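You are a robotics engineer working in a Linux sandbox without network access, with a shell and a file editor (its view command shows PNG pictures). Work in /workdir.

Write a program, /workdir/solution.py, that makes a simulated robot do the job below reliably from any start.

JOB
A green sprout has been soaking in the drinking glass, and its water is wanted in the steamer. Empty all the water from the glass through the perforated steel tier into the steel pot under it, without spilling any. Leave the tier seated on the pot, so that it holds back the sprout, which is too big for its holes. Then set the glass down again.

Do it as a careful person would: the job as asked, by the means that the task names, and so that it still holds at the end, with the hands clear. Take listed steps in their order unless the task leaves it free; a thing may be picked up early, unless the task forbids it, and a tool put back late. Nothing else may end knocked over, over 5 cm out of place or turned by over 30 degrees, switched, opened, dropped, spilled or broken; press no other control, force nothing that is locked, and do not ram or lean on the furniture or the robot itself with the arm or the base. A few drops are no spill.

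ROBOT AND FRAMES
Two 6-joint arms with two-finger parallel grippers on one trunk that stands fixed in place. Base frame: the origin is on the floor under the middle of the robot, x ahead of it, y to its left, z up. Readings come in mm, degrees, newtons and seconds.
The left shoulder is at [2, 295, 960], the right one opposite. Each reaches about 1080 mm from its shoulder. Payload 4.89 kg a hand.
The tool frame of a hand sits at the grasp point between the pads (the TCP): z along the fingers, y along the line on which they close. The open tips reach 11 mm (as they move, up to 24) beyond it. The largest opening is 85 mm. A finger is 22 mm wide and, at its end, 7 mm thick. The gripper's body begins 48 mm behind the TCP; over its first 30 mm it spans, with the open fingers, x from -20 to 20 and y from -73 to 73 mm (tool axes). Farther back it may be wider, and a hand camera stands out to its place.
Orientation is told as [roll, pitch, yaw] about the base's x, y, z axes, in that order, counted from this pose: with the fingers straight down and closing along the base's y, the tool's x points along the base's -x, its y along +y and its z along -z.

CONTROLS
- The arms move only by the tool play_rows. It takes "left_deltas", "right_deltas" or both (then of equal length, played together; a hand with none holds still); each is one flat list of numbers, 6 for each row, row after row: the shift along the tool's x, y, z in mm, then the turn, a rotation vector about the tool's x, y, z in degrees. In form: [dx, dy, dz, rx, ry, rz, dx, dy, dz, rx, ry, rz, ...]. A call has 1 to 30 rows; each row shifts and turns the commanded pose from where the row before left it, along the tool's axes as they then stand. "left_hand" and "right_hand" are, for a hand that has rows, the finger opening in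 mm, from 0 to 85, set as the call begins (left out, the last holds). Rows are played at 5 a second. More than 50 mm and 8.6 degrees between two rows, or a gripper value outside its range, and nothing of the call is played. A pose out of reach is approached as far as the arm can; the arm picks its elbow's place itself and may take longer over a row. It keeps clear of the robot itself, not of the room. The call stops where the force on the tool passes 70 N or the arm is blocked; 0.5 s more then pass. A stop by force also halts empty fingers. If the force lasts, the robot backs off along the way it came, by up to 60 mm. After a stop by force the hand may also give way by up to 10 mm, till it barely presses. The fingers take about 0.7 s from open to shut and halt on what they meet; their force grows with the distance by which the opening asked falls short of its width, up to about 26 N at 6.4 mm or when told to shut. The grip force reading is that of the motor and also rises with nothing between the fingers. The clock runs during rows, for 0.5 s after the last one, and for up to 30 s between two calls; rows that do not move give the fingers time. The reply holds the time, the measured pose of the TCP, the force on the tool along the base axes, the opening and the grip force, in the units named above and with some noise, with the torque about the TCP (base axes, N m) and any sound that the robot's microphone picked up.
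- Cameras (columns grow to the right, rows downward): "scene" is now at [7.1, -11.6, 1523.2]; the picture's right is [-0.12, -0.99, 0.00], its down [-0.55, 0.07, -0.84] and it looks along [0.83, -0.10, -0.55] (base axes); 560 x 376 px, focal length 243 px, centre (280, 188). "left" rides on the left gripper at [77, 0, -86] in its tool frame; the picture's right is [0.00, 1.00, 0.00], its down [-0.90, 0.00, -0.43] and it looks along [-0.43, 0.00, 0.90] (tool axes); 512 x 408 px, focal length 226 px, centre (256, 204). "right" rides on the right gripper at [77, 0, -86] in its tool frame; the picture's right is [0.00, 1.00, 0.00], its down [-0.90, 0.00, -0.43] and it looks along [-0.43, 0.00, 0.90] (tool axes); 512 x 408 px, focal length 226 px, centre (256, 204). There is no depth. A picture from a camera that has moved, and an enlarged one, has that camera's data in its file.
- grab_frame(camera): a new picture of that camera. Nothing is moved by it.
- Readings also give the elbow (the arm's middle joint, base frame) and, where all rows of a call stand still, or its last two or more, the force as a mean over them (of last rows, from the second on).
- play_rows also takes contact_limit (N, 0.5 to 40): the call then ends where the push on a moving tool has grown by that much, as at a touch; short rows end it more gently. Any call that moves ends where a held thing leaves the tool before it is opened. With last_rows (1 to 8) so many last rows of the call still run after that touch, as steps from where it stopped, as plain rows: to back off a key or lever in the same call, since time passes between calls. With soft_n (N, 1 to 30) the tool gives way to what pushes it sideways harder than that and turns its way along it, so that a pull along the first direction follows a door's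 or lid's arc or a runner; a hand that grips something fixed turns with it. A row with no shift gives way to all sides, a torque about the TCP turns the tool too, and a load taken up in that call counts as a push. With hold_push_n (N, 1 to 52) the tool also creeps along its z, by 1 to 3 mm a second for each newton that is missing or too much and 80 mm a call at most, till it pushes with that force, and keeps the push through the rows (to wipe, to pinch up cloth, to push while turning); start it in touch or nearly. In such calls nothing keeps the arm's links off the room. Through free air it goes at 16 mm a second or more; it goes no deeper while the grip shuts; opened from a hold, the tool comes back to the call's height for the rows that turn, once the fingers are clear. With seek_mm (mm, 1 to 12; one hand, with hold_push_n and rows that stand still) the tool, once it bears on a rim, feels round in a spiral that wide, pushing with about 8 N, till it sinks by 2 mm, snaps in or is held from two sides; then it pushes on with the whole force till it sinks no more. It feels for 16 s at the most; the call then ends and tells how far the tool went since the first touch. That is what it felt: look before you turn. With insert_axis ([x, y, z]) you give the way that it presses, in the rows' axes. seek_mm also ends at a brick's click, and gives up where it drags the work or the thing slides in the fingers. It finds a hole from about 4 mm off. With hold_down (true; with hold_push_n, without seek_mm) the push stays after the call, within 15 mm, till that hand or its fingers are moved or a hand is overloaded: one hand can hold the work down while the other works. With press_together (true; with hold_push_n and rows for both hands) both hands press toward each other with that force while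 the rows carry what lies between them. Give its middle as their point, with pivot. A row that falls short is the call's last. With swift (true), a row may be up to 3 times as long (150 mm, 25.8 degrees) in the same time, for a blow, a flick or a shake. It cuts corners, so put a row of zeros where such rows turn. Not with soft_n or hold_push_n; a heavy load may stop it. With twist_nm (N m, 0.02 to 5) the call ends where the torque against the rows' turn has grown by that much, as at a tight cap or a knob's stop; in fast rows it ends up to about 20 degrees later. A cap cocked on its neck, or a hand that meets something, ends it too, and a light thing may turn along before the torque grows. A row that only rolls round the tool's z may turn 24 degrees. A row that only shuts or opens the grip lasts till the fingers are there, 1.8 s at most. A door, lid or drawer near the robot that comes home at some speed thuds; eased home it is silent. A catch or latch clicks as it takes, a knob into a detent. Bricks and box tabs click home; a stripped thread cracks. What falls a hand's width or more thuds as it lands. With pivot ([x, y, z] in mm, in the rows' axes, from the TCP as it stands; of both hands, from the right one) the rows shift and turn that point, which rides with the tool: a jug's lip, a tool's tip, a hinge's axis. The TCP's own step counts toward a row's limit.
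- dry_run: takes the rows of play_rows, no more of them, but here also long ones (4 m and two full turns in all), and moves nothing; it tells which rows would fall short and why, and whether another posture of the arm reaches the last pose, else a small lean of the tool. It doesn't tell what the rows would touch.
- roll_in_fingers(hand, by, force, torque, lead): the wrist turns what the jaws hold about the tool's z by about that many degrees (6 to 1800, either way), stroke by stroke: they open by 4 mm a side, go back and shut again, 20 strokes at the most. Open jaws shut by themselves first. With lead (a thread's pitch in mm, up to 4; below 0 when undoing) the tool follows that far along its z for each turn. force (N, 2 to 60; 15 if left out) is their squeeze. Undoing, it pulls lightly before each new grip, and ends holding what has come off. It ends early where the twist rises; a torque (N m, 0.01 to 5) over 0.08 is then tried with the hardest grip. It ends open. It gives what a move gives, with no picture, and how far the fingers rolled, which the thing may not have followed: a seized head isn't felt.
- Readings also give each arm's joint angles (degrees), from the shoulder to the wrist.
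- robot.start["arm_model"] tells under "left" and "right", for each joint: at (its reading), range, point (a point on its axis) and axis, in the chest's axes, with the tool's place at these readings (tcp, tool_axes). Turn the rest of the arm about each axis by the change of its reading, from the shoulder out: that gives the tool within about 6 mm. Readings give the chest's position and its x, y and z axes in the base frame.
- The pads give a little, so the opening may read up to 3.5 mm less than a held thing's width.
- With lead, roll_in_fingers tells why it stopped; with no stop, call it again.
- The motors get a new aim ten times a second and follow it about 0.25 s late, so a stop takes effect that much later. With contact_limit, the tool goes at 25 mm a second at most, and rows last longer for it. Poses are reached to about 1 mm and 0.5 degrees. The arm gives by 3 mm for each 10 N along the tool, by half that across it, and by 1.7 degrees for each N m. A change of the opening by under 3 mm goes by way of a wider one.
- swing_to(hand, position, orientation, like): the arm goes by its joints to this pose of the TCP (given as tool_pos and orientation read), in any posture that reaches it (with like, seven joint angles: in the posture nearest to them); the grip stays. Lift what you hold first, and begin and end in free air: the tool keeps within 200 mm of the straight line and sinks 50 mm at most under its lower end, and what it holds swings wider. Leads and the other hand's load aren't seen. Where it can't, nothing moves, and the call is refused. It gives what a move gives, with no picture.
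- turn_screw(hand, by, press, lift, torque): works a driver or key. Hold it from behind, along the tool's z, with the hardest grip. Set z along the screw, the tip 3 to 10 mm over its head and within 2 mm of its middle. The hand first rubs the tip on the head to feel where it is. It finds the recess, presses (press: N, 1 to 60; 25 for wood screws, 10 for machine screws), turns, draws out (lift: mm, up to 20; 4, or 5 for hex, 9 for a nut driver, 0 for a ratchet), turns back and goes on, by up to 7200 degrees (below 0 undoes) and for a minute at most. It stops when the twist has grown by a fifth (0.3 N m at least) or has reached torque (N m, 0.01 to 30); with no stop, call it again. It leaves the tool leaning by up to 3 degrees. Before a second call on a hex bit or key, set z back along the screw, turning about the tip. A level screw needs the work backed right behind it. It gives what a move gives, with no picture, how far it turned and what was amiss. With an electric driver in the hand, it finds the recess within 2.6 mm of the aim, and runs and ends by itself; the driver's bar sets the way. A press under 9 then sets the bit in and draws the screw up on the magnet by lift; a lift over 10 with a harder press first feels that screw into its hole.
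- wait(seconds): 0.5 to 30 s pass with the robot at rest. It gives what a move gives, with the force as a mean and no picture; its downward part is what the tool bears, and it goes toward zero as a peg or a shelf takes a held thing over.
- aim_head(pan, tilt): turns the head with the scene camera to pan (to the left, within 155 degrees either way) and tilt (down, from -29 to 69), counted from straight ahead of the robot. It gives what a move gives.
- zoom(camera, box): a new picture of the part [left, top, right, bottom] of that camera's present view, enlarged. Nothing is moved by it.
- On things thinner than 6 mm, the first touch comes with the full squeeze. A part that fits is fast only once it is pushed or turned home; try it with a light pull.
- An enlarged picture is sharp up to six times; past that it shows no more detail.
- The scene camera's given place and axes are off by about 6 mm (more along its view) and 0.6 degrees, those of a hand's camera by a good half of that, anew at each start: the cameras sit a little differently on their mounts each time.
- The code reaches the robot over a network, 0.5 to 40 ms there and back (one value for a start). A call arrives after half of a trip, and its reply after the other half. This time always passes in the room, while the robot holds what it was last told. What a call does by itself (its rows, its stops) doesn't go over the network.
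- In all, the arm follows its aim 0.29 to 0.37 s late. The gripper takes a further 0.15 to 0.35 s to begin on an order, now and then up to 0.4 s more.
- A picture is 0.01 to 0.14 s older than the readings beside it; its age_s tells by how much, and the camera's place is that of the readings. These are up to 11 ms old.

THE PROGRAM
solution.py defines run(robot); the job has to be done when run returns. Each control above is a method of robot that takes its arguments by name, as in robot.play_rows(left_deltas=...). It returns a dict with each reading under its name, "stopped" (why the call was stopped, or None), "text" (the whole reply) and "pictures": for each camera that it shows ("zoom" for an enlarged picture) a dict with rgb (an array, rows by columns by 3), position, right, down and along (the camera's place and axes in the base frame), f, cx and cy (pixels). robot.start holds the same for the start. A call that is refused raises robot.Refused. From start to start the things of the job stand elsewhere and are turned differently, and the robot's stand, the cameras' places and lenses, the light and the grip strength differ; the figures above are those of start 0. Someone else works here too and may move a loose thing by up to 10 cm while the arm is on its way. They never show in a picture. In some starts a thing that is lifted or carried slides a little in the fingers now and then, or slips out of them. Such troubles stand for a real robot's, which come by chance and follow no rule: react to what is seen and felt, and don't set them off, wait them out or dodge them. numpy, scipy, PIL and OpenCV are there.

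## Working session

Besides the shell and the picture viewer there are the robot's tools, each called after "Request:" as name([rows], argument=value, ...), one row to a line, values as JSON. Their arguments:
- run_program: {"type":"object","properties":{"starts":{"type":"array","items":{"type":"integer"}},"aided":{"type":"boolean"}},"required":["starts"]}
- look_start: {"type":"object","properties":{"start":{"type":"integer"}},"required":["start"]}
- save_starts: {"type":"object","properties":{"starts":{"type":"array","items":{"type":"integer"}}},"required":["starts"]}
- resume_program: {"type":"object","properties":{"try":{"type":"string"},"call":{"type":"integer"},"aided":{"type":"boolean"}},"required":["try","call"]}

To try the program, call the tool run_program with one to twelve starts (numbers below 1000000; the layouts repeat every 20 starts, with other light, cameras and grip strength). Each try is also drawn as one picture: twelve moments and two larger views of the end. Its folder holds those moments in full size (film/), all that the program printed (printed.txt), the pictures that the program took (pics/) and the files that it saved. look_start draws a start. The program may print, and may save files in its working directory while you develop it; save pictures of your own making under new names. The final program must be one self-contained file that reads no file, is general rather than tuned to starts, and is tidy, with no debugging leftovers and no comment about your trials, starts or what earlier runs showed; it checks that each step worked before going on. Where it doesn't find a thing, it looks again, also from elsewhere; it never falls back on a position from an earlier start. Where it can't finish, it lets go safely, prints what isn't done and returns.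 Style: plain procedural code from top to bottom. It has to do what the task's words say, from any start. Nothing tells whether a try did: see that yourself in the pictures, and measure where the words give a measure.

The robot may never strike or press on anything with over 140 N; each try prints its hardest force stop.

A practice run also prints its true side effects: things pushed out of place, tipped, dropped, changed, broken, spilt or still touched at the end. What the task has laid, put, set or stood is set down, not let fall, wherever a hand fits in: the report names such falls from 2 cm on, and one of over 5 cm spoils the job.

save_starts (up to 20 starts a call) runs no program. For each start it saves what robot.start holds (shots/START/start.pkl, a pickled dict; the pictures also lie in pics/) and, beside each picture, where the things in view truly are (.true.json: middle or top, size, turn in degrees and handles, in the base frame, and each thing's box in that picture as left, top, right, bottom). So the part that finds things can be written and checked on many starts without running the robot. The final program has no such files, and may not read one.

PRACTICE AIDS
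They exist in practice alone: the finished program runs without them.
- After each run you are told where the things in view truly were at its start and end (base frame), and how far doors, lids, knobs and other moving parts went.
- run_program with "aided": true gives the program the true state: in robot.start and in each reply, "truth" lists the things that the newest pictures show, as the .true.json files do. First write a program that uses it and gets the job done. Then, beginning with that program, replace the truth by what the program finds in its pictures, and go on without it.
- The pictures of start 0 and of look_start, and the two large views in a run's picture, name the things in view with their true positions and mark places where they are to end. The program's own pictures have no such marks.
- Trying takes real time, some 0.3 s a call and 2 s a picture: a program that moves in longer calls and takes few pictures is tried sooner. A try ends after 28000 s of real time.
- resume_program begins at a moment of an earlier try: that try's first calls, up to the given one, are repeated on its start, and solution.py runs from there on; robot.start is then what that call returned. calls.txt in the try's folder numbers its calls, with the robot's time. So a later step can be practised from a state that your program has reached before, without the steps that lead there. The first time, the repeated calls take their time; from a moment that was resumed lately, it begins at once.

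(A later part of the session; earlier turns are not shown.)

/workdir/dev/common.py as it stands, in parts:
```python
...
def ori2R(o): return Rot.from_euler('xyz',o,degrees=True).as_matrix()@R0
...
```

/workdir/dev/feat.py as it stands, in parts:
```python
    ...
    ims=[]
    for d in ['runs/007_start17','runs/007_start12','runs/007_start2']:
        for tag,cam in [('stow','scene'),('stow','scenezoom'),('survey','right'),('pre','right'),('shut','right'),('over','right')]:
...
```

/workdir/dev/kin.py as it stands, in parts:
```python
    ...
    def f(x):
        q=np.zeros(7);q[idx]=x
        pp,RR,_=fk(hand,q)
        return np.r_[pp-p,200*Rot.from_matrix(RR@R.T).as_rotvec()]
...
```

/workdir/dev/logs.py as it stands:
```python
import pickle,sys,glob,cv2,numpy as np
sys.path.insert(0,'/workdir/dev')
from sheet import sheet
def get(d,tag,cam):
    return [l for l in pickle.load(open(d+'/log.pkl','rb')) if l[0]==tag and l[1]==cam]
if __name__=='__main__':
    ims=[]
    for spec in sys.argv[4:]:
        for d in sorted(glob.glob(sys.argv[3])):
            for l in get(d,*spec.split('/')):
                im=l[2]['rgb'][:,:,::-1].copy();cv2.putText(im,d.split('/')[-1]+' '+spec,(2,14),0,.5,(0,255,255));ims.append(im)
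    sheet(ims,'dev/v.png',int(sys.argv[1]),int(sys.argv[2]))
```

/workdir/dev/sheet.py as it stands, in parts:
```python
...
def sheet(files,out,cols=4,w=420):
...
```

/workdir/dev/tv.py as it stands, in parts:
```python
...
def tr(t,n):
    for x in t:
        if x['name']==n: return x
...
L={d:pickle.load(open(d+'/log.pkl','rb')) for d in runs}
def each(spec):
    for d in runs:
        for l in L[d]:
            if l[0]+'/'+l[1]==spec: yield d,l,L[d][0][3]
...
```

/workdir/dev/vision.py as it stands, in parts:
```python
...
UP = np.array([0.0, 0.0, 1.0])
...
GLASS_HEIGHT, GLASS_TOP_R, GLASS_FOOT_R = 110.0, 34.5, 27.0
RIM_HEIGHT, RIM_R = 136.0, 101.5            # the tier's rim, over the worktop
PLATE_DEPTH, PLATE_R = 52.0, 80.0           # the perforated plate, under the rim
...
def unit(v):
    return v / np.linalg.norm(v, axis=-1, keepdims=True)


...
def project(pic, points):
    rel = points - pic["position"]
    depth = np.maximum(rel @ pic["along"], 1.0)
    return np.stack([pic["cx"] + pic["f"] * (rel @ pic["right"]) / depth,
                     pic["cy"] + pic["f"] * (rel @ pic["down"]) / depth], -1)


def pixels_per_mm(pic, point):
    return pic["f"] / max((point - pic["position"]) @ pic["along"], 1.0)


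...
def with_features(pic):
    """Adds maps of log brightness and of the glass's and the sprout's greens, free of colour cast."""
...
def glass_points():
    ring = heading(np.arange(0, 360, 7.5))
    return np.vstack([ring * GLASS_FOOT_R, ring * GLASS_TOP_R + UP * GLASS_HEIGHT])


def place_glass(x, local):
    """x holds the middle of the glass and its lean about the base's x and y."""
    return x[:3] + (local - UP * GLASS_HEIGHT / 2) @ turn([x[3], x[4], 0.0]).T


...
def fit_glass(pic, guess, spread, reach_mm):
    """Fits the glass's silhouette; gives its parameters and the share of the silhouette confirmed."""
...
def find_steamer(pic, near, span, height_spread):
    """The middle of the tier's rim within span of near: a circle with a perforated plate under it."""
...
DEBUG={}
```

View /workdir/dev/v.png

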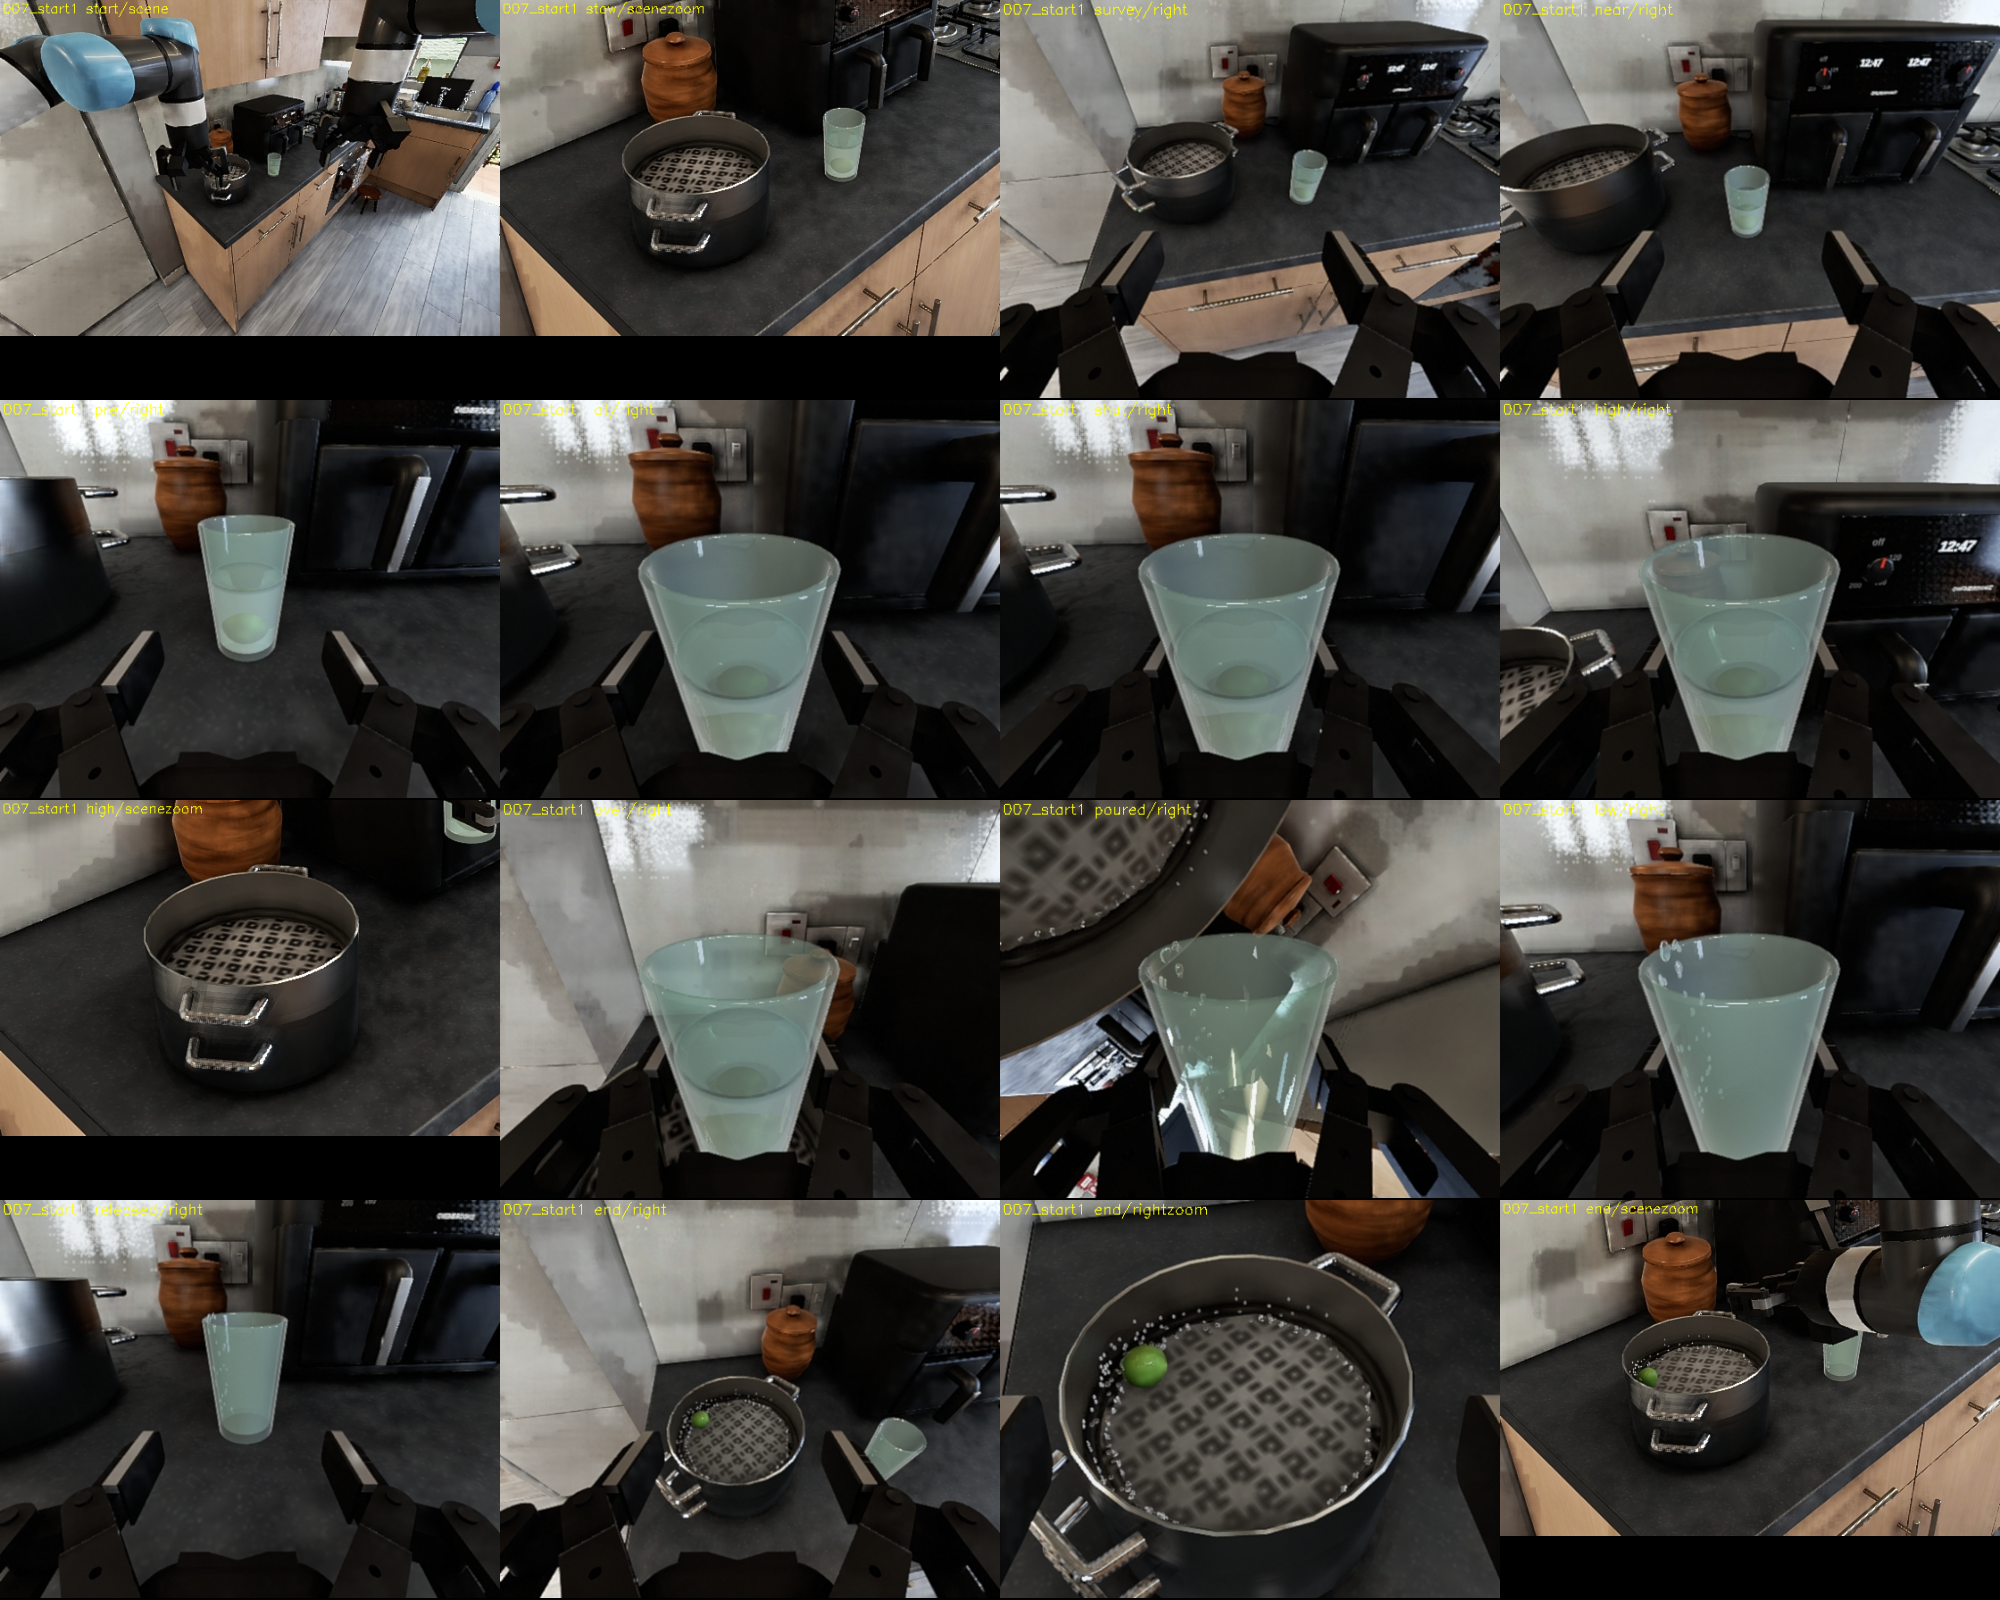

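```bash
cd /workdir && cat > dev/ov.py <<'E'
import sys;sys.path.insert(0,'dev')
from tv import *
import vision
ims=[]
for spec in ['survey/right','near/right','pre/right','stow/scenezoom']:
    for d,l,t00 in list(each(spec))[2:14:3]:
        pic=with_features(l[2]);t=tr(l[3],'glass') or tr(t00,'glass');c=np.array(t['centre'])
        x,conf=fit_glass(pic,np.r_[c,0,0],[60,60,60,.001,.001],8)
        uv=project(pic,c);h=75*pixels_per_mm(pic,c);S=450/(2*h)
        M=np.array([[S,0,-(uv[0]-h-.5)*S-.5],[0,S,-(uv[1]-h-.5)*S-.5]])
        im=cv2.warpAffine(pic['rgb'][:,:,::-1].copy(),M,(450,450),flags=cv2.INTER_CUBIC)
        for xx,col in((np.r_[c,0,0],(0,0,255)),(x,(0,255,255))):
            q=(project(pic,place_glass(xx,glass_points()))-(uv-h))*S
            cv2.polylines(im,[cv2.convexHull(q.astype(np.int32))],True,col,1)
        ims.append(im)
sheet(ims,'dev/v.png',4,450)
E
python3 dev/ov.py
```

```text
(no output)
```

View /workdir/dev/v.png

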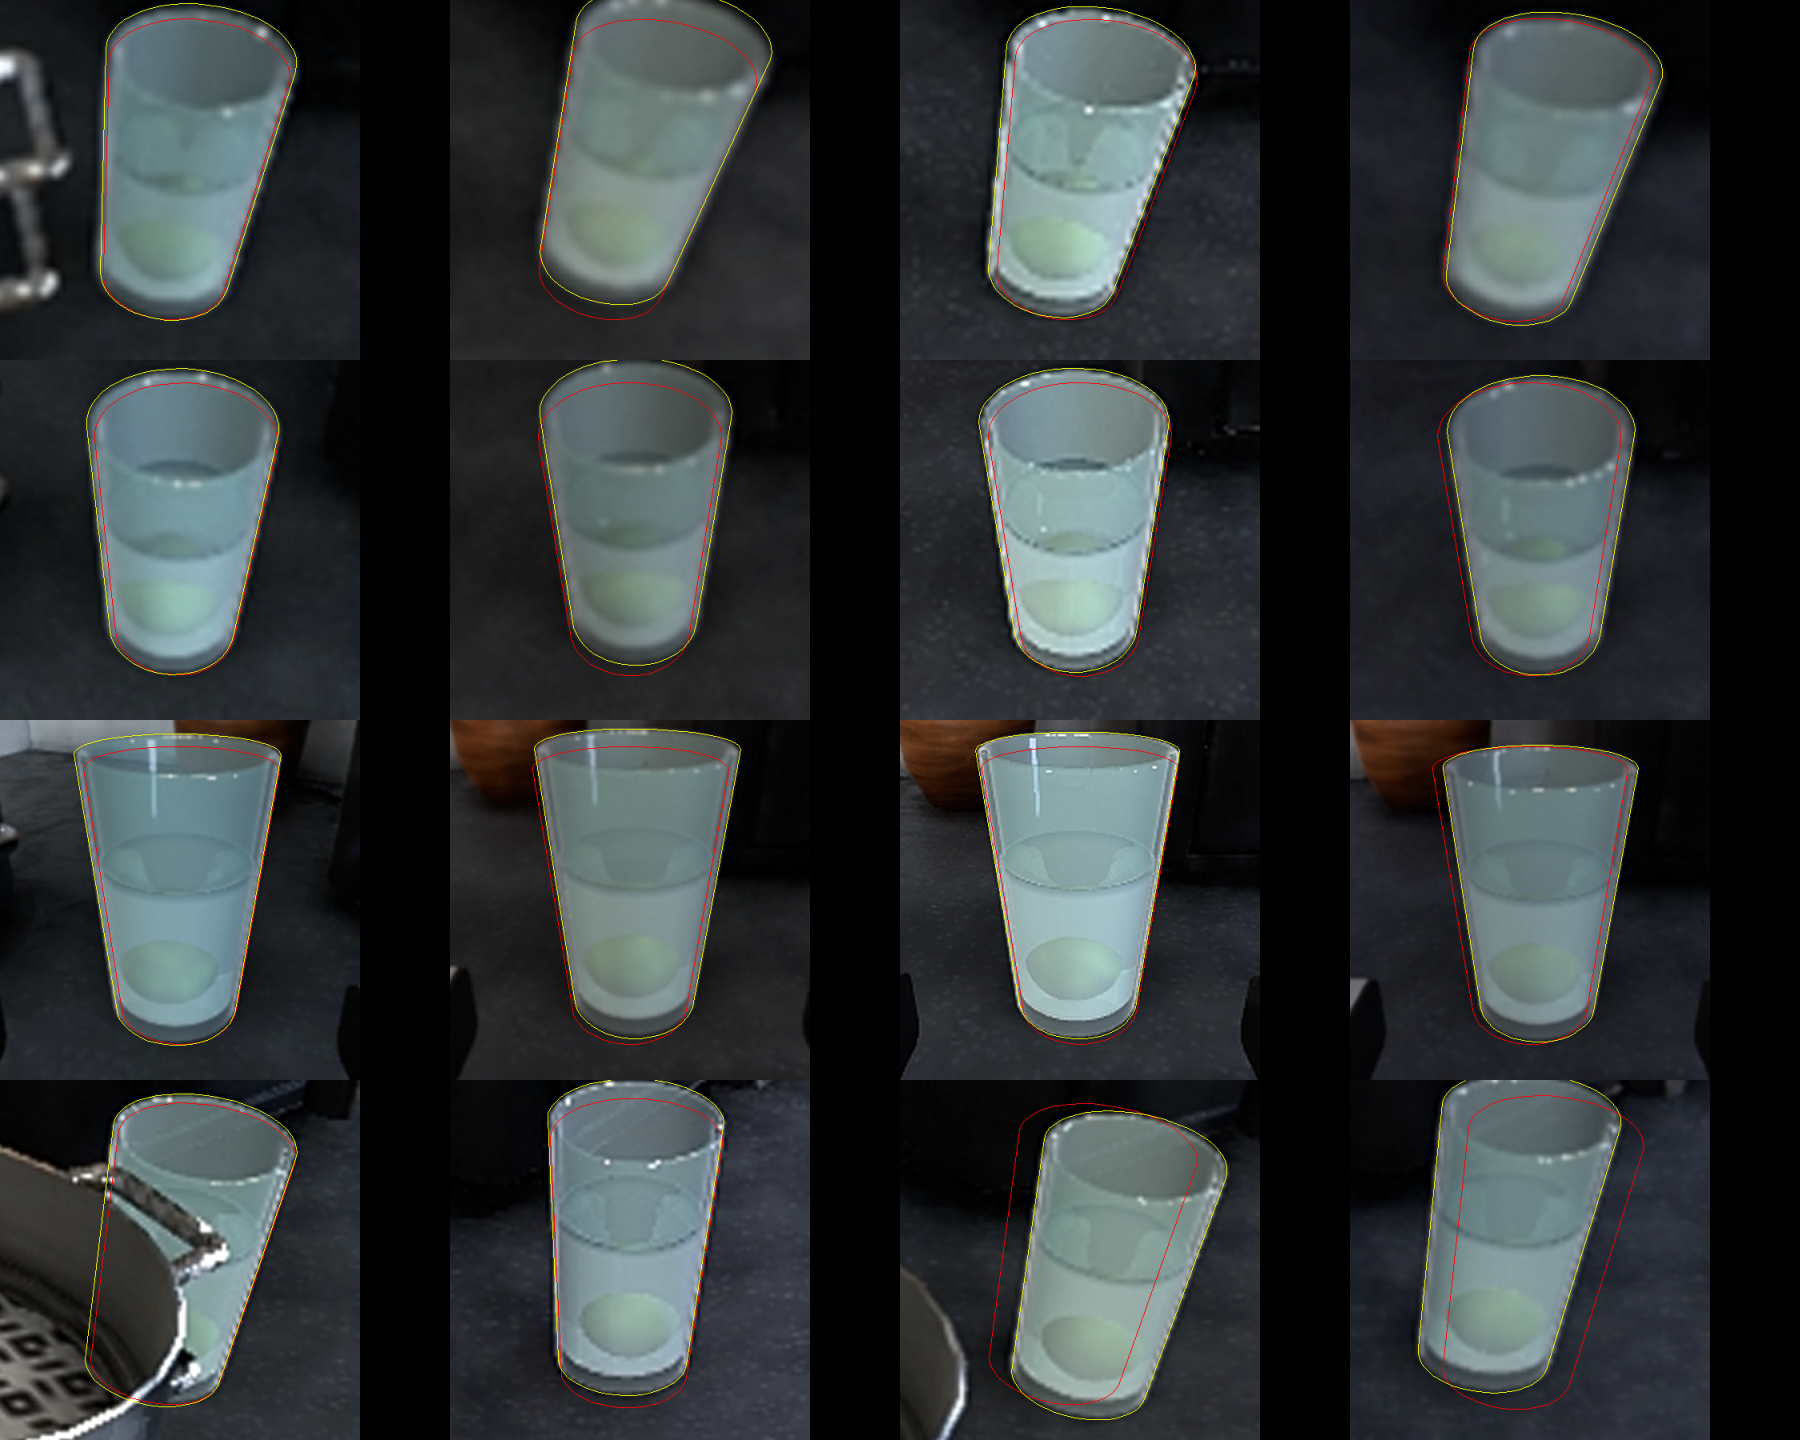

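```bash
cd /workdir && cat > dev/cal.py <<'E'
import sys;sys.path.insert(0,'dev')
from tv import *
import vision
from multiprocessing import Pool
specs=['survey/right','near/right','pre/right','at/right','released/right','stow/scenezoom']
P={s:[(with_features(l[2]),np.array((tr(l[3],'glass') or tr(t00,'glass'))['centre'])) for d,l,t00 in each(s) if not d.endswith('start2')] for s in specs}
def ev(dims):
    vision.GLASS_HEIGHT,vision.GLASS_TOP_R,vision.GLASS_FOOT_R=dims
    out=[]
    for s in specs:
        E=[];C=[]
        for pic,c in P[s]:
            x,conf=fit_glass(pic,np.r_[c,0,0],[60,60,60,.001,.001],8)
            e=x[:3]-UP*dims[0]/2-(c-UP*55);ray=unit(c-pic['position']);lat=unit(np.cross(UP,ray))
            E.append([e@ray,e@lat,e@np.cross(ray,lat),e[2]]);C.append(conf)
        E=np.array(E);out.append('%s m%s sd%s c%.2f'%(s,np.median(E,0),E.std(0),np.mean(C)))
    return out
D=[(110,34.5,27),(111,35.5,27.5),(112,36,27.5),(112,36,28),(111,36,28.5),(113,36,27.5)]
with Pool(3) as p:
    for d,o in zip(D,p.map(ev,D)): print(d);print('\n'.join(o))
E
nproc; python3 dev/cal.py
```

```text
2
(110, 34.5, 27)
survey/right m[-21.    0.3   2.   15.8] sd[7.4 3.  3.7 5.9] c1.00
near/right m[-12.5  -0.    1.3  10.7] sd[4.1 2.7 3.1 4.3] c0.99
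pre/right m[-5.8 -0.3  0.3  3.5] sd[3.2 2.3 2.7 3.4] c0.98
at/right m[-3.6 -0.8  0.3  2.6] sd[3.2 2.4 2.1 3.2] c0.82
released/right m[-6.8 -0.3  0.3  4.1] sd[3.1 2.5 2.8 3.4] c0.97
stow/scenezoom m[-23.4  -3.4   4.4  16.5] sd[7.7 5.4 7.7 7.9] c0.96
(111, 35.5, 27.5)
survey/right m[-11.5   0.3   1.9   9.8] sd[7.  3.  3.7 6. ] c1.00
near/right m[-5.7 -0.   0.9  5.8] sd[4.1 2.7 3.1 4.3] c0.99
pre/right m[-2.  -0.4  0.2  1.7] sd[3.1 2.4 2.8 3.4] c0.98
at/right m[-1.  -0.8  0.6  0.8] sd[3.3 2.5 2.2 3.3] c0.83
released/right m[-2.6 -0.3  0.2  2.3] sd[3.  2.6 2.9 3.4] c0.98
stow/scenezoom m[-4.7 -3.4  4.5  7. ] sd[7.2 5.5 7.8 7.8] c0.96
(112, 36, 27.5)
survey/right m[-6.8  0.3  1.3  6.4] sd[7.1 3.1 3.8 6.1] c1.00
near/right m[-2.  -0.   0.4  3. ] sd[4.1 2.7 3.2 4.3] c0.99
pre/right m[-0.3 -0.3 -0.4  0.4] sd[3.1 2.4 2.8 3.5] c0.97
at/right m[ 0.5 -0.8  0.2 -0.6] sd[3.3 2.5 2.2 3.4] c0.82
released/right m[-0.6 -0.4 -0.4  0.9] sd[3.  2.6 2.9 3.4] c0.98
stow/scenezoom m[ 4.4 -3.4  3.9  1.9] sd[7.1 5.6 7.9 7.8] c0.96
(112, 36, 28)
survey/right m[-4.   0.3  1.6  5.4] sd[7.  3.1 3.8 6. ] c1.00
near/right m[-0.5 -0.   0.7  2.1] sd[4.1 2.8 3.2 4.4] c0.99
pre/right m[ 0.6 -0.4 -0.1  0.3] sd[3.1 2.4 2.8 3.5] c0.98
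at/right m[ 0.8 -0.8  0.4 -0.7] sd[3.3 2.5 2.2 3.4] c0.83
released/right m[ 0.2 -0.4 -0.1  0.8] sd[3.  2.6 2.9 3.5] c0.99
stow/scenezoom m[ 8.4 -3.4  4.2 -0.2] sd[7.1 5.6 7.9 7.8] c0.96
(111, 36, 28.5)
survey/right m[-4.6  0.3  2.4  6.2] sd[7.  3.1 3.8 6.1] c1.00
near/right m[-0.8 -0.   1.6  3. ] sd[4.1 2.8 3.2 4.4] c0.99
pre/right m[ 0.3 -0.4  0.8  1.2] sd[3.1 2.5 2.8 3.5] c0.98
at/right m[ 0.3 -0.8  1.3  0.3] sd[3.3 2.5 2.2 3.4] c0.83
released/right m[-0.1 -0.3  0.8  1.7] sd[3.  2.6 2.9 3.5] c0.99
stow/scenezoom m[ 7.2 -3.4  5.   0.8] sd[7.  5.6 8.  7.7] c0.96
(113, 36, 27.5)
survey/right m[-3.6  0.3  0.7  4.5] sd[7.1 3.1 3.8 6.1] c1.00
near/right m[ 0.  -0.  -0.1  1.4] sd[4.2 2.7 3.2 4.4] c0.99
pre/right m[ 0.7 -0.3 -1.  -0.6] sd[3.2 2.4 2.8 3.5] c0.97
at/right m[ 1.3 -0.8 -0.5 -1.6] sd[3.3 2.5 2.2 3.4] c0.82
released/right m[ 0.4 -0.4 -1.  -0.1] sd[3.  2.6 2.9 3.5] c0.98
stow/scenezoom m[10.3 -3.4  3.4 -1.4] sd[7.3 5.6 7.9 7.9] c0.96
```

```bash
cd /workdir && sed -i 's/^GLASS_HEIGHT, GLASS_TOP_R, GLASS_FOOT_R = .*/GLASS_HEIGHT, GLASS_TOP_R, GLASS_FOOT_R = 112.0, 36.0, 28.0/' dev/vision.py && cat > dev/cal2.py <<'E'
import sys;sys.path.insert(0,'dev')
from tv import *
from common import ori2R
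import vision
def sym(pic):
    l=cv2.GaussianBlur(pic['light'],(0,0),1.0)[int(pic['cy'])+20:]
    gy,gx=np.gradient(l);m=np.sqrt(gx**2+gy**2+.02**2);gx,gy=gx/m,gy/m
    c=int(pic['cx']);sh=np.arange(-30,31)
    sc=[np.mean((-gx*np.roll(gx[:,::-1],s,1)+gy*np.roll(gy[:,::-1],s,1))[:,30:-30]) for s in sh]
    return sh[np.argmax(sc)]/2,max(sc)-np.median(sc)
for d in runs:
    D={l[0]+'/'+l[1]:l for l in L[d]}
    out=[]
    for s in ['survey','near','pre','released']:
        pic=with_features(D[s+'/right'][2]);out.append('%5.1f(%.2f)'%sym(pic))
    l=D['pre/right'];pic=with_features(l[2]);c=np.array(tr(l[3],'glass')['centre'],float)
    x,_=fit_glass(pic,np.r_[c,0,0],[60,60,60,.001,.001],8)
    print(d[-8:],*out,'pre lat err %.1f'%((x[:3]-c)@pic['right']),'pred %.1f'%(sym(pic)[0]*115/pic['f']))
print()
for d in runs:
    D={l[0]+'/'+l[1]:l for l in L[d]}
    l=D['shut/right'];pic=with_features(l[2]);p,R=np.array(l[4]['right_tool_pos']),ori2R(l[4]['right_orientation'])
    x0,c0=fit_glass(pic,np.r_[p-UP*3,0,0],[6,6,6,3,3],8);m0=(x0[:3]-p)@R;t0=(np.array(tr(l[3],'glass')['centre'])-p)@R
    s=d[-8:]+' shut %s %s %.2f'%(m0,x0[3:],c0)
    for k in ['lift','high','over','up','low']:
        l=D[k+'/right'];pic=with_features(l[2]);p,R=np.array(l[4]['right_tool_pos']),ori2R(l[4]['right_orientation'])
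        x,c=fit_glass(pic,np.r_[p+R@m0,0,0],[8,8,8,6,6],10);t=tr(l[3],'glass')
        if t is None: s+='\n    %s none conf %.2f'%(k,c);continue
        est=(x[:3]-p)@R-m0;tru=(np.array(t['centre'])-p)@R-t0
        if np.linalg.norm(est)>2 or np.linalg.norm(tru)>2 or np.linalg.norm(x[3:]-x0[3:])>2 or c<.7:
            s+='\n    %s est %s true %s lean %s true %s conf %.2f op %.1f'%(k,est,tru,np.r_[(x[3:]-x0[3:]),0]@R,t['tilt'],c,l[4]['right_opening'])
    print(s)
E
python3 dev/cal2.py
```

```text
6_start0  -5.0(0.14)  -5.0(0.12)  -5.0(0.13)  -5.0(0.13) pre lat err -2.1 pred -2.5
_start15   7.5(0.08)   7.5(0.08)   7.5(0.09)   7.5(0.08) pre lat err 2.5 pred 3.8
6_start4  -3.5(0.11)  -3.0(0.11)  -2.5(0.10)  -2.5(0.09) pre lat err -1.4 pred -1.3
6_start5  10.0(0.07)  10.5(0.08)  10.5(0.08)  10.5(0.07) pre lat err 3.0 pred 5.3
7_start1 -11.5(0.08) -11.0(0.07) -11.0(0.06) -10.5(0.06) pre lat err -4.4 pred -5.6
_start11   7.5(0.11)   7.5(0.11)   6.5(0.10)   7.0(0.10) pre lat err 2.4 pred 3.3
_start12 -15.0(0.04) -15.0(0.05) -14.0(0.03) -15.0(0.02) pre lat err -5.2 pred -7.1
_start14   7.0(0.10)   7.0(0.12)   7.0(0.11)   7.0(0.11) pre lat err 2.1 pred 3.6
_start16  -2.0(0.13)  -1.5(0.11)  -2.0(0.13)  -1.5(0.12) pre lat err -0.9 pred -1.0
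_start17   0.0(0.15)   0.0(0.16)   0.0(0.15)   0.0(0.16) pre lat err 0.9 pred 0.0
_start18  -1.5(0.14)  -1.5(0.16)  -1.5(0.16)  -1.5(0.16) pre lat err -0.4 pred -0.8
7_start2   6.5(0.11)   7.0(0.10)   6.5(0.11)   6.5(0.11) pre lat err 3.8 pred 3.3
7_start3  -1.5(0.14)  -1.0(0.14)  -1.0(0.15)  -1.0(0.14) pre lat err -1.0 pred -0.5
7_start6   7.5(0.08)  11.0(0.07)   7.0(0.07)   7.0(0.07) pre lat err 2.4 pred 3.6
7_start7   4.5(0.12)   4.5(0.13)   4.5(0.12)   4.5(0.12) pre lat err 1.4 pred 2.3
7_start8  -1.0(0.14)  -1.0(0.15)  -1.0(0.15)  -1.0(0.15) pre lat err 0.3 pred -0.5

6_start0 shut [-0.2 -2.4  2.9] [-0.3  1. ] 0.86
_start15 shut [-4.3  3.2  3.3] [-0.1 -2.5] 0.75
    high est [ 1.4 -1.3 -2.5] true [-0.2 -0.  -0.5] lean [ 0.1 -2.9  1.8] true 0 conf 0.82 op 62.6
    over est [ 1.5 -1.3 -4. ] true [ 0.6 -0.  -2.1] lean [0.1 2.  1.5] true 5 conf 0.85 op 61.3
    up est [ 1.5 -1.2 -4.4] true [ 1.  -0.1 -1.8] lean [0.1 2.3 1.5] true 5 conf 0.88 op 61.3
    low est [ 6.1 -0.5  0.5] true [ 4.9  0.1 -2.9] lean [-0.1 -0.3 -0.7] true 5 conf 0.78 op 60.5
6_start4 shut [ 0.2 -2.1 -1.8] [-0.6  0.7] 0.82
    high est [-3.  -2.7  6.4] true [ 0.2 -0.6  0.4] lean [0.2 6.1 3.1] true 1 conf 0.65 op 64.0
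6_start5 shut [ 0.4  3.8 -4.7] [-0.5  0.5] 0.88
7_start1 shut [ 0.7 -4.1  0.9] [-0.4  0.8] 0.83
_start11 shut [2.1 2.7 2.6] [-0.3  0.5] 0.81
    low est [ 0.5 -0.6  0.4] true [0.8 0.2 0.4] lean [0.1 2.  1.1] true 2 conf 0.82 op 61.2
_start12 shut [-2.5 -5.6  0.2] [-0.3  1. ] 0.83
    high est [ 1.8 -0.1 -0.5] true [ 1.7 -0.2 -1.3] lean [0.  2.5 0.2] true 2 conf 0.84 op 61.2
    over est [ 1.5  0.1 -0.7] true [ 1.8 -0.5 -1.2] lean [-0.   2.9 -0.1] true 3 conf 0.78 op 61.2
    up est [ 4.2 -0.  -0.1] true [ 4.7 -0.3 -0.6] lean [0.  3.9 0.7] true 4 conf 0.88 op 60.8
    low est [ 9.   0.5 -1. ] true [ 8.9 -0.  -2. ] lean [0.  4.8 0.1] true 5 conf 0.88 op 59.8
_start14 shut [-12.3   3.4   4.8] [ 0. -3.] 0.86
    lift est [ 1.6 -1.3 -2.8] true [ 0.  -0.2 -0.9] lean [ 0.2 -3.6  2.4] true 1 conf 0.82 op 62.2
    high est [ 1.3 -1.3 -2.5] true [-0.5  0.3 -0.2] lean [ 0.1 -3.4  1.8] true 0 conf 0.76 op 62.2
    over est [ 0.8 -1.1 -2.4] true [-0.5  0.2 -0.8] lean [ 0.1 -3.1  2.1] true 0 conf 0.81 op 62.2
    up est [ 0.8 -1.5 -2.6] true [-0.2 -0.  -1.2] lean [ 0.2 -3.3  2.1] true 0 conf 0.84 op 62.2
    low est [ 1.  -1.2 -2.7] true [-0.7 -0.  -0.9] lean [ 0.2 -3.6  2.1] true 0 conf 0.83 op 62.2
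_start16 shut [-0.7 -1.1  2.7] [-0.4  1. ] 0.83
_start17 shut [-6.9  1.5  5.4] [-0.3  0.7] 0.80
_start18 shut [-3.1  0.5  4.8] [ 0.3 -2.3] 0.82
    high est [ 0.8 -0.8 -2.2] true [0.7 0.4 0.3] lean [ 0.1 -2.   1.2] true 0 conf 0.81 op 62.4
    over est [ 0.5 -0.8 -1.7] true [-0.3  0.1  0.5] lean [ 0.1 -2.8  1.6] true 0 conf 0.85 op 62.4
    up est [ 0.3 -1.1 -1.7] true [-0.3  0.4  0. ] lean [ 0.1 -2.   1.4] true 0 conf 0.90 op 62.4
    low est [ 0.9 -1.4 -2. ] true [ 0.5  0.4 -0.2] lean [ 0.1 -2.6  1.2] true 0 conf 0.86 op 62.4
7_start2 shut [-5.9  3.4  7.3] [-0.5  0.9] 0.80
    high est [ 8.4 -1.8 -0.2] true [-182.5  -47.7  105.7] lean [-0.3 12.9 -4.3] true 87 conf 0.03 op 0.0
    over est [-2.7 -1.7  1.4] true [-176.4  252.4  197. ] lean [  0.6 -10.1   8.8] true 86 conf 0.03 op 0.0
    up est [-8.9 -3.2  6.4] true [-175.2  250.1  199.2] lean [ 0.7 -4.3  9.1] true 86 conf 0.02 op 0.0
    low est [ 0.1  6.3 -0.5] true [-34.4 -48.   96.3] lean [ -1.    1.1 -14.9] true 86 conf 0.12 op 0.0
7_start3 shut [-3.4 -1.4  2. ] [-0.7  0.5] 0.84
    over est [ 4.9 -0.  -2.2] true [ 5.1 -1.  -2.3] lean [ 0.   3.9 -0. ] true 4 conf 0.87 op 60.5
    up est [ 7.5 -0.1 -2.1] true [ 7.1 -0.2 -2.4] lean [0.1 4.8 1.3] true 5 conf 0.88 op 60.0
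    low est [ 6.9 -0.4 -2. ] true [ 6.8 -1.1 -2.3] lean [0.1 4.9 1. ] true 5 conf 0.88 op 60.0
7_start6 shut [-4.9  5.4  6.6] [ 0.5 -4.6] 0.77
    high est [ 1.1  0.  -0.6] true [0.7 0.1 0.2] lean [ 0.1 -3.5  2.1] true 0 conf 0.80 op 62.4
    over est [ 1.6 -2.3 -4.5] true [-0.2 -0.5 -0.1] lean [ 0.2 -3.9  2.7] true 0 conf 0.81 op 62.4
    up est [ 1.1 -2.5 -4.2] true [ 0.4  0.1 -0.1] lean [ 0.2 -3.7  2.4] true 1 conf 0.88 op 62.4
7_start7 shut [-4.5  0.9  5.6] [-0.4  0.5] 0.78
    high est [-1.7 -1.7  2.9] true [-0.2  0.5 -0.5] lean [0.1 3.5 1.6] true 0 conf 0.67 op 64.0
7_start8 shut [-3.9  0.5  1.7] [-0.3  0.3] 0.84
```

```bash
cd /workdir && cat > dev/cal3.py <<'E'
import sys;sys.path.insert(0,'dev')
from tv import *
import vision
from multiprocessing import Pool
specs=['survey/right','end/right','stow/scenezoom','high/scenezoom','over/scenezoom']
P={s:[(with_features(l[2]),np.array(tr(t00,'lower steamer tier')['centre'])+[0,0,28]) for d,l,t00 in each(s)] for s in specs}
def ev(a):
    vision.RIM_R,hs=a
    out=[]
    for s in specs:
        E=[];C=[];miss=0
        for pic,c in P[s]:
            x=find_steamer(pic,c+[20,-20,0],120,hs)
            if x is None: miss+=1;continue
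            E.append(x-c);C.append(max(a[0] for a in DEBUG['s']))
        E=np.array(E);out.append('%s m%s sd%s max%s c%.2f %.2f miss %d'%(s,np.median(E,0),E.std(0),abs(E).max(0),np.mean(C),np.min(C),miss))
    return out
D=[(101.5,10),(103,10),(104,10),(105,10),(104,.3),(103,.3)]
with Pool(2) as p:
    for d,o in zip(D,p.map(ev,D)): print(d);print('\n'.join(o))
E
python3 dev/cal3.py
```

```text
(101.5, 10)
survey/right m[-7.3 -7.2  9.8] sd[2.8 3.3 4.9] max[11.1 15.4 18.3] c0.76 0.58 miss 0
end/right m[-4.6 -3.5  9.7] sd[2.6 2.5 4. ] max[ 9.5  8.6 15. ] c0.91 0.72 miss 1
stow/scenezoom m[-16.7  -6.7  15.9] sd[5.4 6.1 7.4] max[26.3 13.4 25.5] c0.89 0.86 miss 0
high/scenezoom m[-17.1  -6.7  16.8] sd[5.3 6.2 7.6] max[27.  13.3 26.1] c0.92 0.89 miss 0
over/scenezoom m[-16.3  -7.   15.3] sd[9.6 6.9 8.5] max[25.1 13.3 24.9] c0.67 0.53 miss 0
(103, 10)
survey/right m[-4.1 -2.8  6.2] sd[2.9 3.2 5. ] max[ 7.6 10.5 14.8] c0.76 0.57 miss 0
end/right m[-2.7 -1.5  5.7] sd[2.6 2.4 4.1] max[ 7.   5.6 11.2] c0.91 0.72 miss 1
stow/scenezoom m[-6.2 -5.2  9. ] sd[5.2 5.9 7.5] max[15.8 13.1 19.1] c0.89 0.86 miss 0
high/scenezoom m[-6.6 -5.1  9.9] sd[5.  6.  7.7] max[16.5 13.  19.6] c0.92 0.89 miss 0
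over/scenezoom m[-6.6 -5.2  9.4] sd[4.9 5.9 7.9] max[14.6 13.  18.3] c0.68 0.57 miss 0
(104, 10)
survey/right m[-2.1  0.1  3.7] sd[2.9 3.2 5.1] max[ 5.4  7.2 12.6] c0.77 0.58 miss 0
end/right m[-1.5 -0.1  3.1] sd[2.7 2.4 4.1] max[5.3 5.3 8.6] c0.91 0.72 miss 1
stow/scenezoom m[ 1.  -4.1  4.5] sd[5.1 5.8 7.5] max[11.8 12.9 14.7] c0.89 0.86 miss 0
high/scenezoom m[ 0.5 -4.   5.4] sd[4.9 5.9 7.7] max[10.9 12.8 15.3] c0.92 0.89 miss 0
over/scenezoom m[ 0.6 -3.9  5. ] sd[4.8 5.8 7.9] max[11.2 12.8 13.9] c0.68 0.57 miss 0
(105, 10)
survey/right m[-0.   2.9  1.3] sd[3.  3.2 5.1] max[ 6.2  9.3 11.9] c0.76 0.58 miss 0
end/right m[-0.4  1.2  0.5] sd[2.8 2.4 4.2] max[6.4 6.6 9.8] c0.91 0.72 miss 1
stow/scenezoom m[ 7.7 -3.1 -0.1] sd[5.  5.7 7.6] max[18.5 12.7 16.9] c0.89 0.86 miss 0
high/scenezoom m[ 6.9 -2.9  0.8] sd[4.8 5.8 7.8] max[17.7 12.5 16.8] c0.92 0.89 miss 0
over/scenezoom m[ 7.7 -2.6  0.6] sd[4.7 5.7 8. ] max[17.9 12.6 16.4] c0.68 0.57 miss 0
(104, 0.3)
survey/right m[-2.1  0.2  3.7] sd[2.9 3.2 5.1] max[ 5.4  7.2 12.6] c0.76 0.58 miss 0
end/right m[-1.5 -0.1  3.1] sd[2.7 2.4 4.1] max[5.3 5.3 8.6] c0.91 0.72 miss 1
stow/scenezoom m[ 1.  -4.1  4.4] sd[5.2 5.8 7.4] max[12.  12.9 14.7] c0.89 0.86 miss 0
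high/scenezoom m[ 0.5 -4.   5.3] sd[4.9 5.9 7.7] max[10.9 12.8 15.3] c0.92 0.89 miss 0
over/scenezoom m[ 0.6 -3.9  4.1] sd[4.5 5.9 7.9] max[11.2 12.8 13.9] c0.68 0.57 miss 0
(103, 0.3)
survey/right m[-4.1 -2.9  6.1] sd[2.9 3.2 5. ] max[ 7.5 10.5 14.8] c0.76 0.57 miss 0
end/right m[-2.7 -1.5  5.8] sd[2.6 2.4 4.1] max[ 7.   5.6 11.2] c0.91 0.72 miss 1
stow/scenezoom m[-6.1 -5.2  9. ] sd[5.2 5.9 7.5] max[15.8 13.1 19.1] c0.89 0.86 miss 0
high/scenezoom m[-6.5 -5.1  9.9] sd[5.  6.  7.7] max[16.5 13.  19.6] c0.92 0.89 miss 0
over/scenezoom m[-6.4 -5.2  9.4] sd[4.8 5.9 7.9] max[14.4 13.  18.3] c0.68 0.57 miss 0
```

```bash
cd /workdir && sed -i 's/^RIM_HEIGHT, RIM_R = 136.0, 101.5 /RIM_HEIGHT, RIM_R = 137.0, 104.3 /' dev/vision.py && cat > dev/ov2.py <<'E'
import sys;sys.path.insert(0,'dev')
from tv import *
from common import ori2R
ims=[]
for d,k in [('007_start14','shut'),('007_start14','high'),('007_start6','shut'),('006_start4','high'),('007_start7','high'),('007_start18','shut'),('007_start12','low'),('007_start17','over')]:
    l=[l for l in L['runs/'+d] if l[0]==k and l[1]=='right'][0]
    pic=with_features(l[2]);p,R=np.array(l[4]['right_tool_pos']),ori2R(l[4]['right_orientation'])
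    x,c=fit_glass(pic,np.r_[p-UP*3,0,0],[8,8,8,6,6],10)
    im=cv2.resize(pic['rgb'][:,:,::-1],None,fx=2,fy=2,interpolation=cv2.INTER_CUBIC)
    q=project(pic,place_glass(x,glass_points()))*2
    cv2.polylines(im,[cv2.convexHull(q.astype(np.int32)),q[48:].astype(np.int32)],True,(0,255,255),1)
    im=im[200:800,212:812].copy();cv2.putText(im,'%s %s %s t%s'%(d,k,x[3:],tr(l[3],'glass')['tilt']),(2,20),0,.6,(0,255,255));ims.append(im)
cv2.imwrite('dev/v.png',np.vstack([np.hstack(ims[:4]),np.hstack(ims[4:])]))
E
python3 dev/ov2.py
```

```text
(no output)
```

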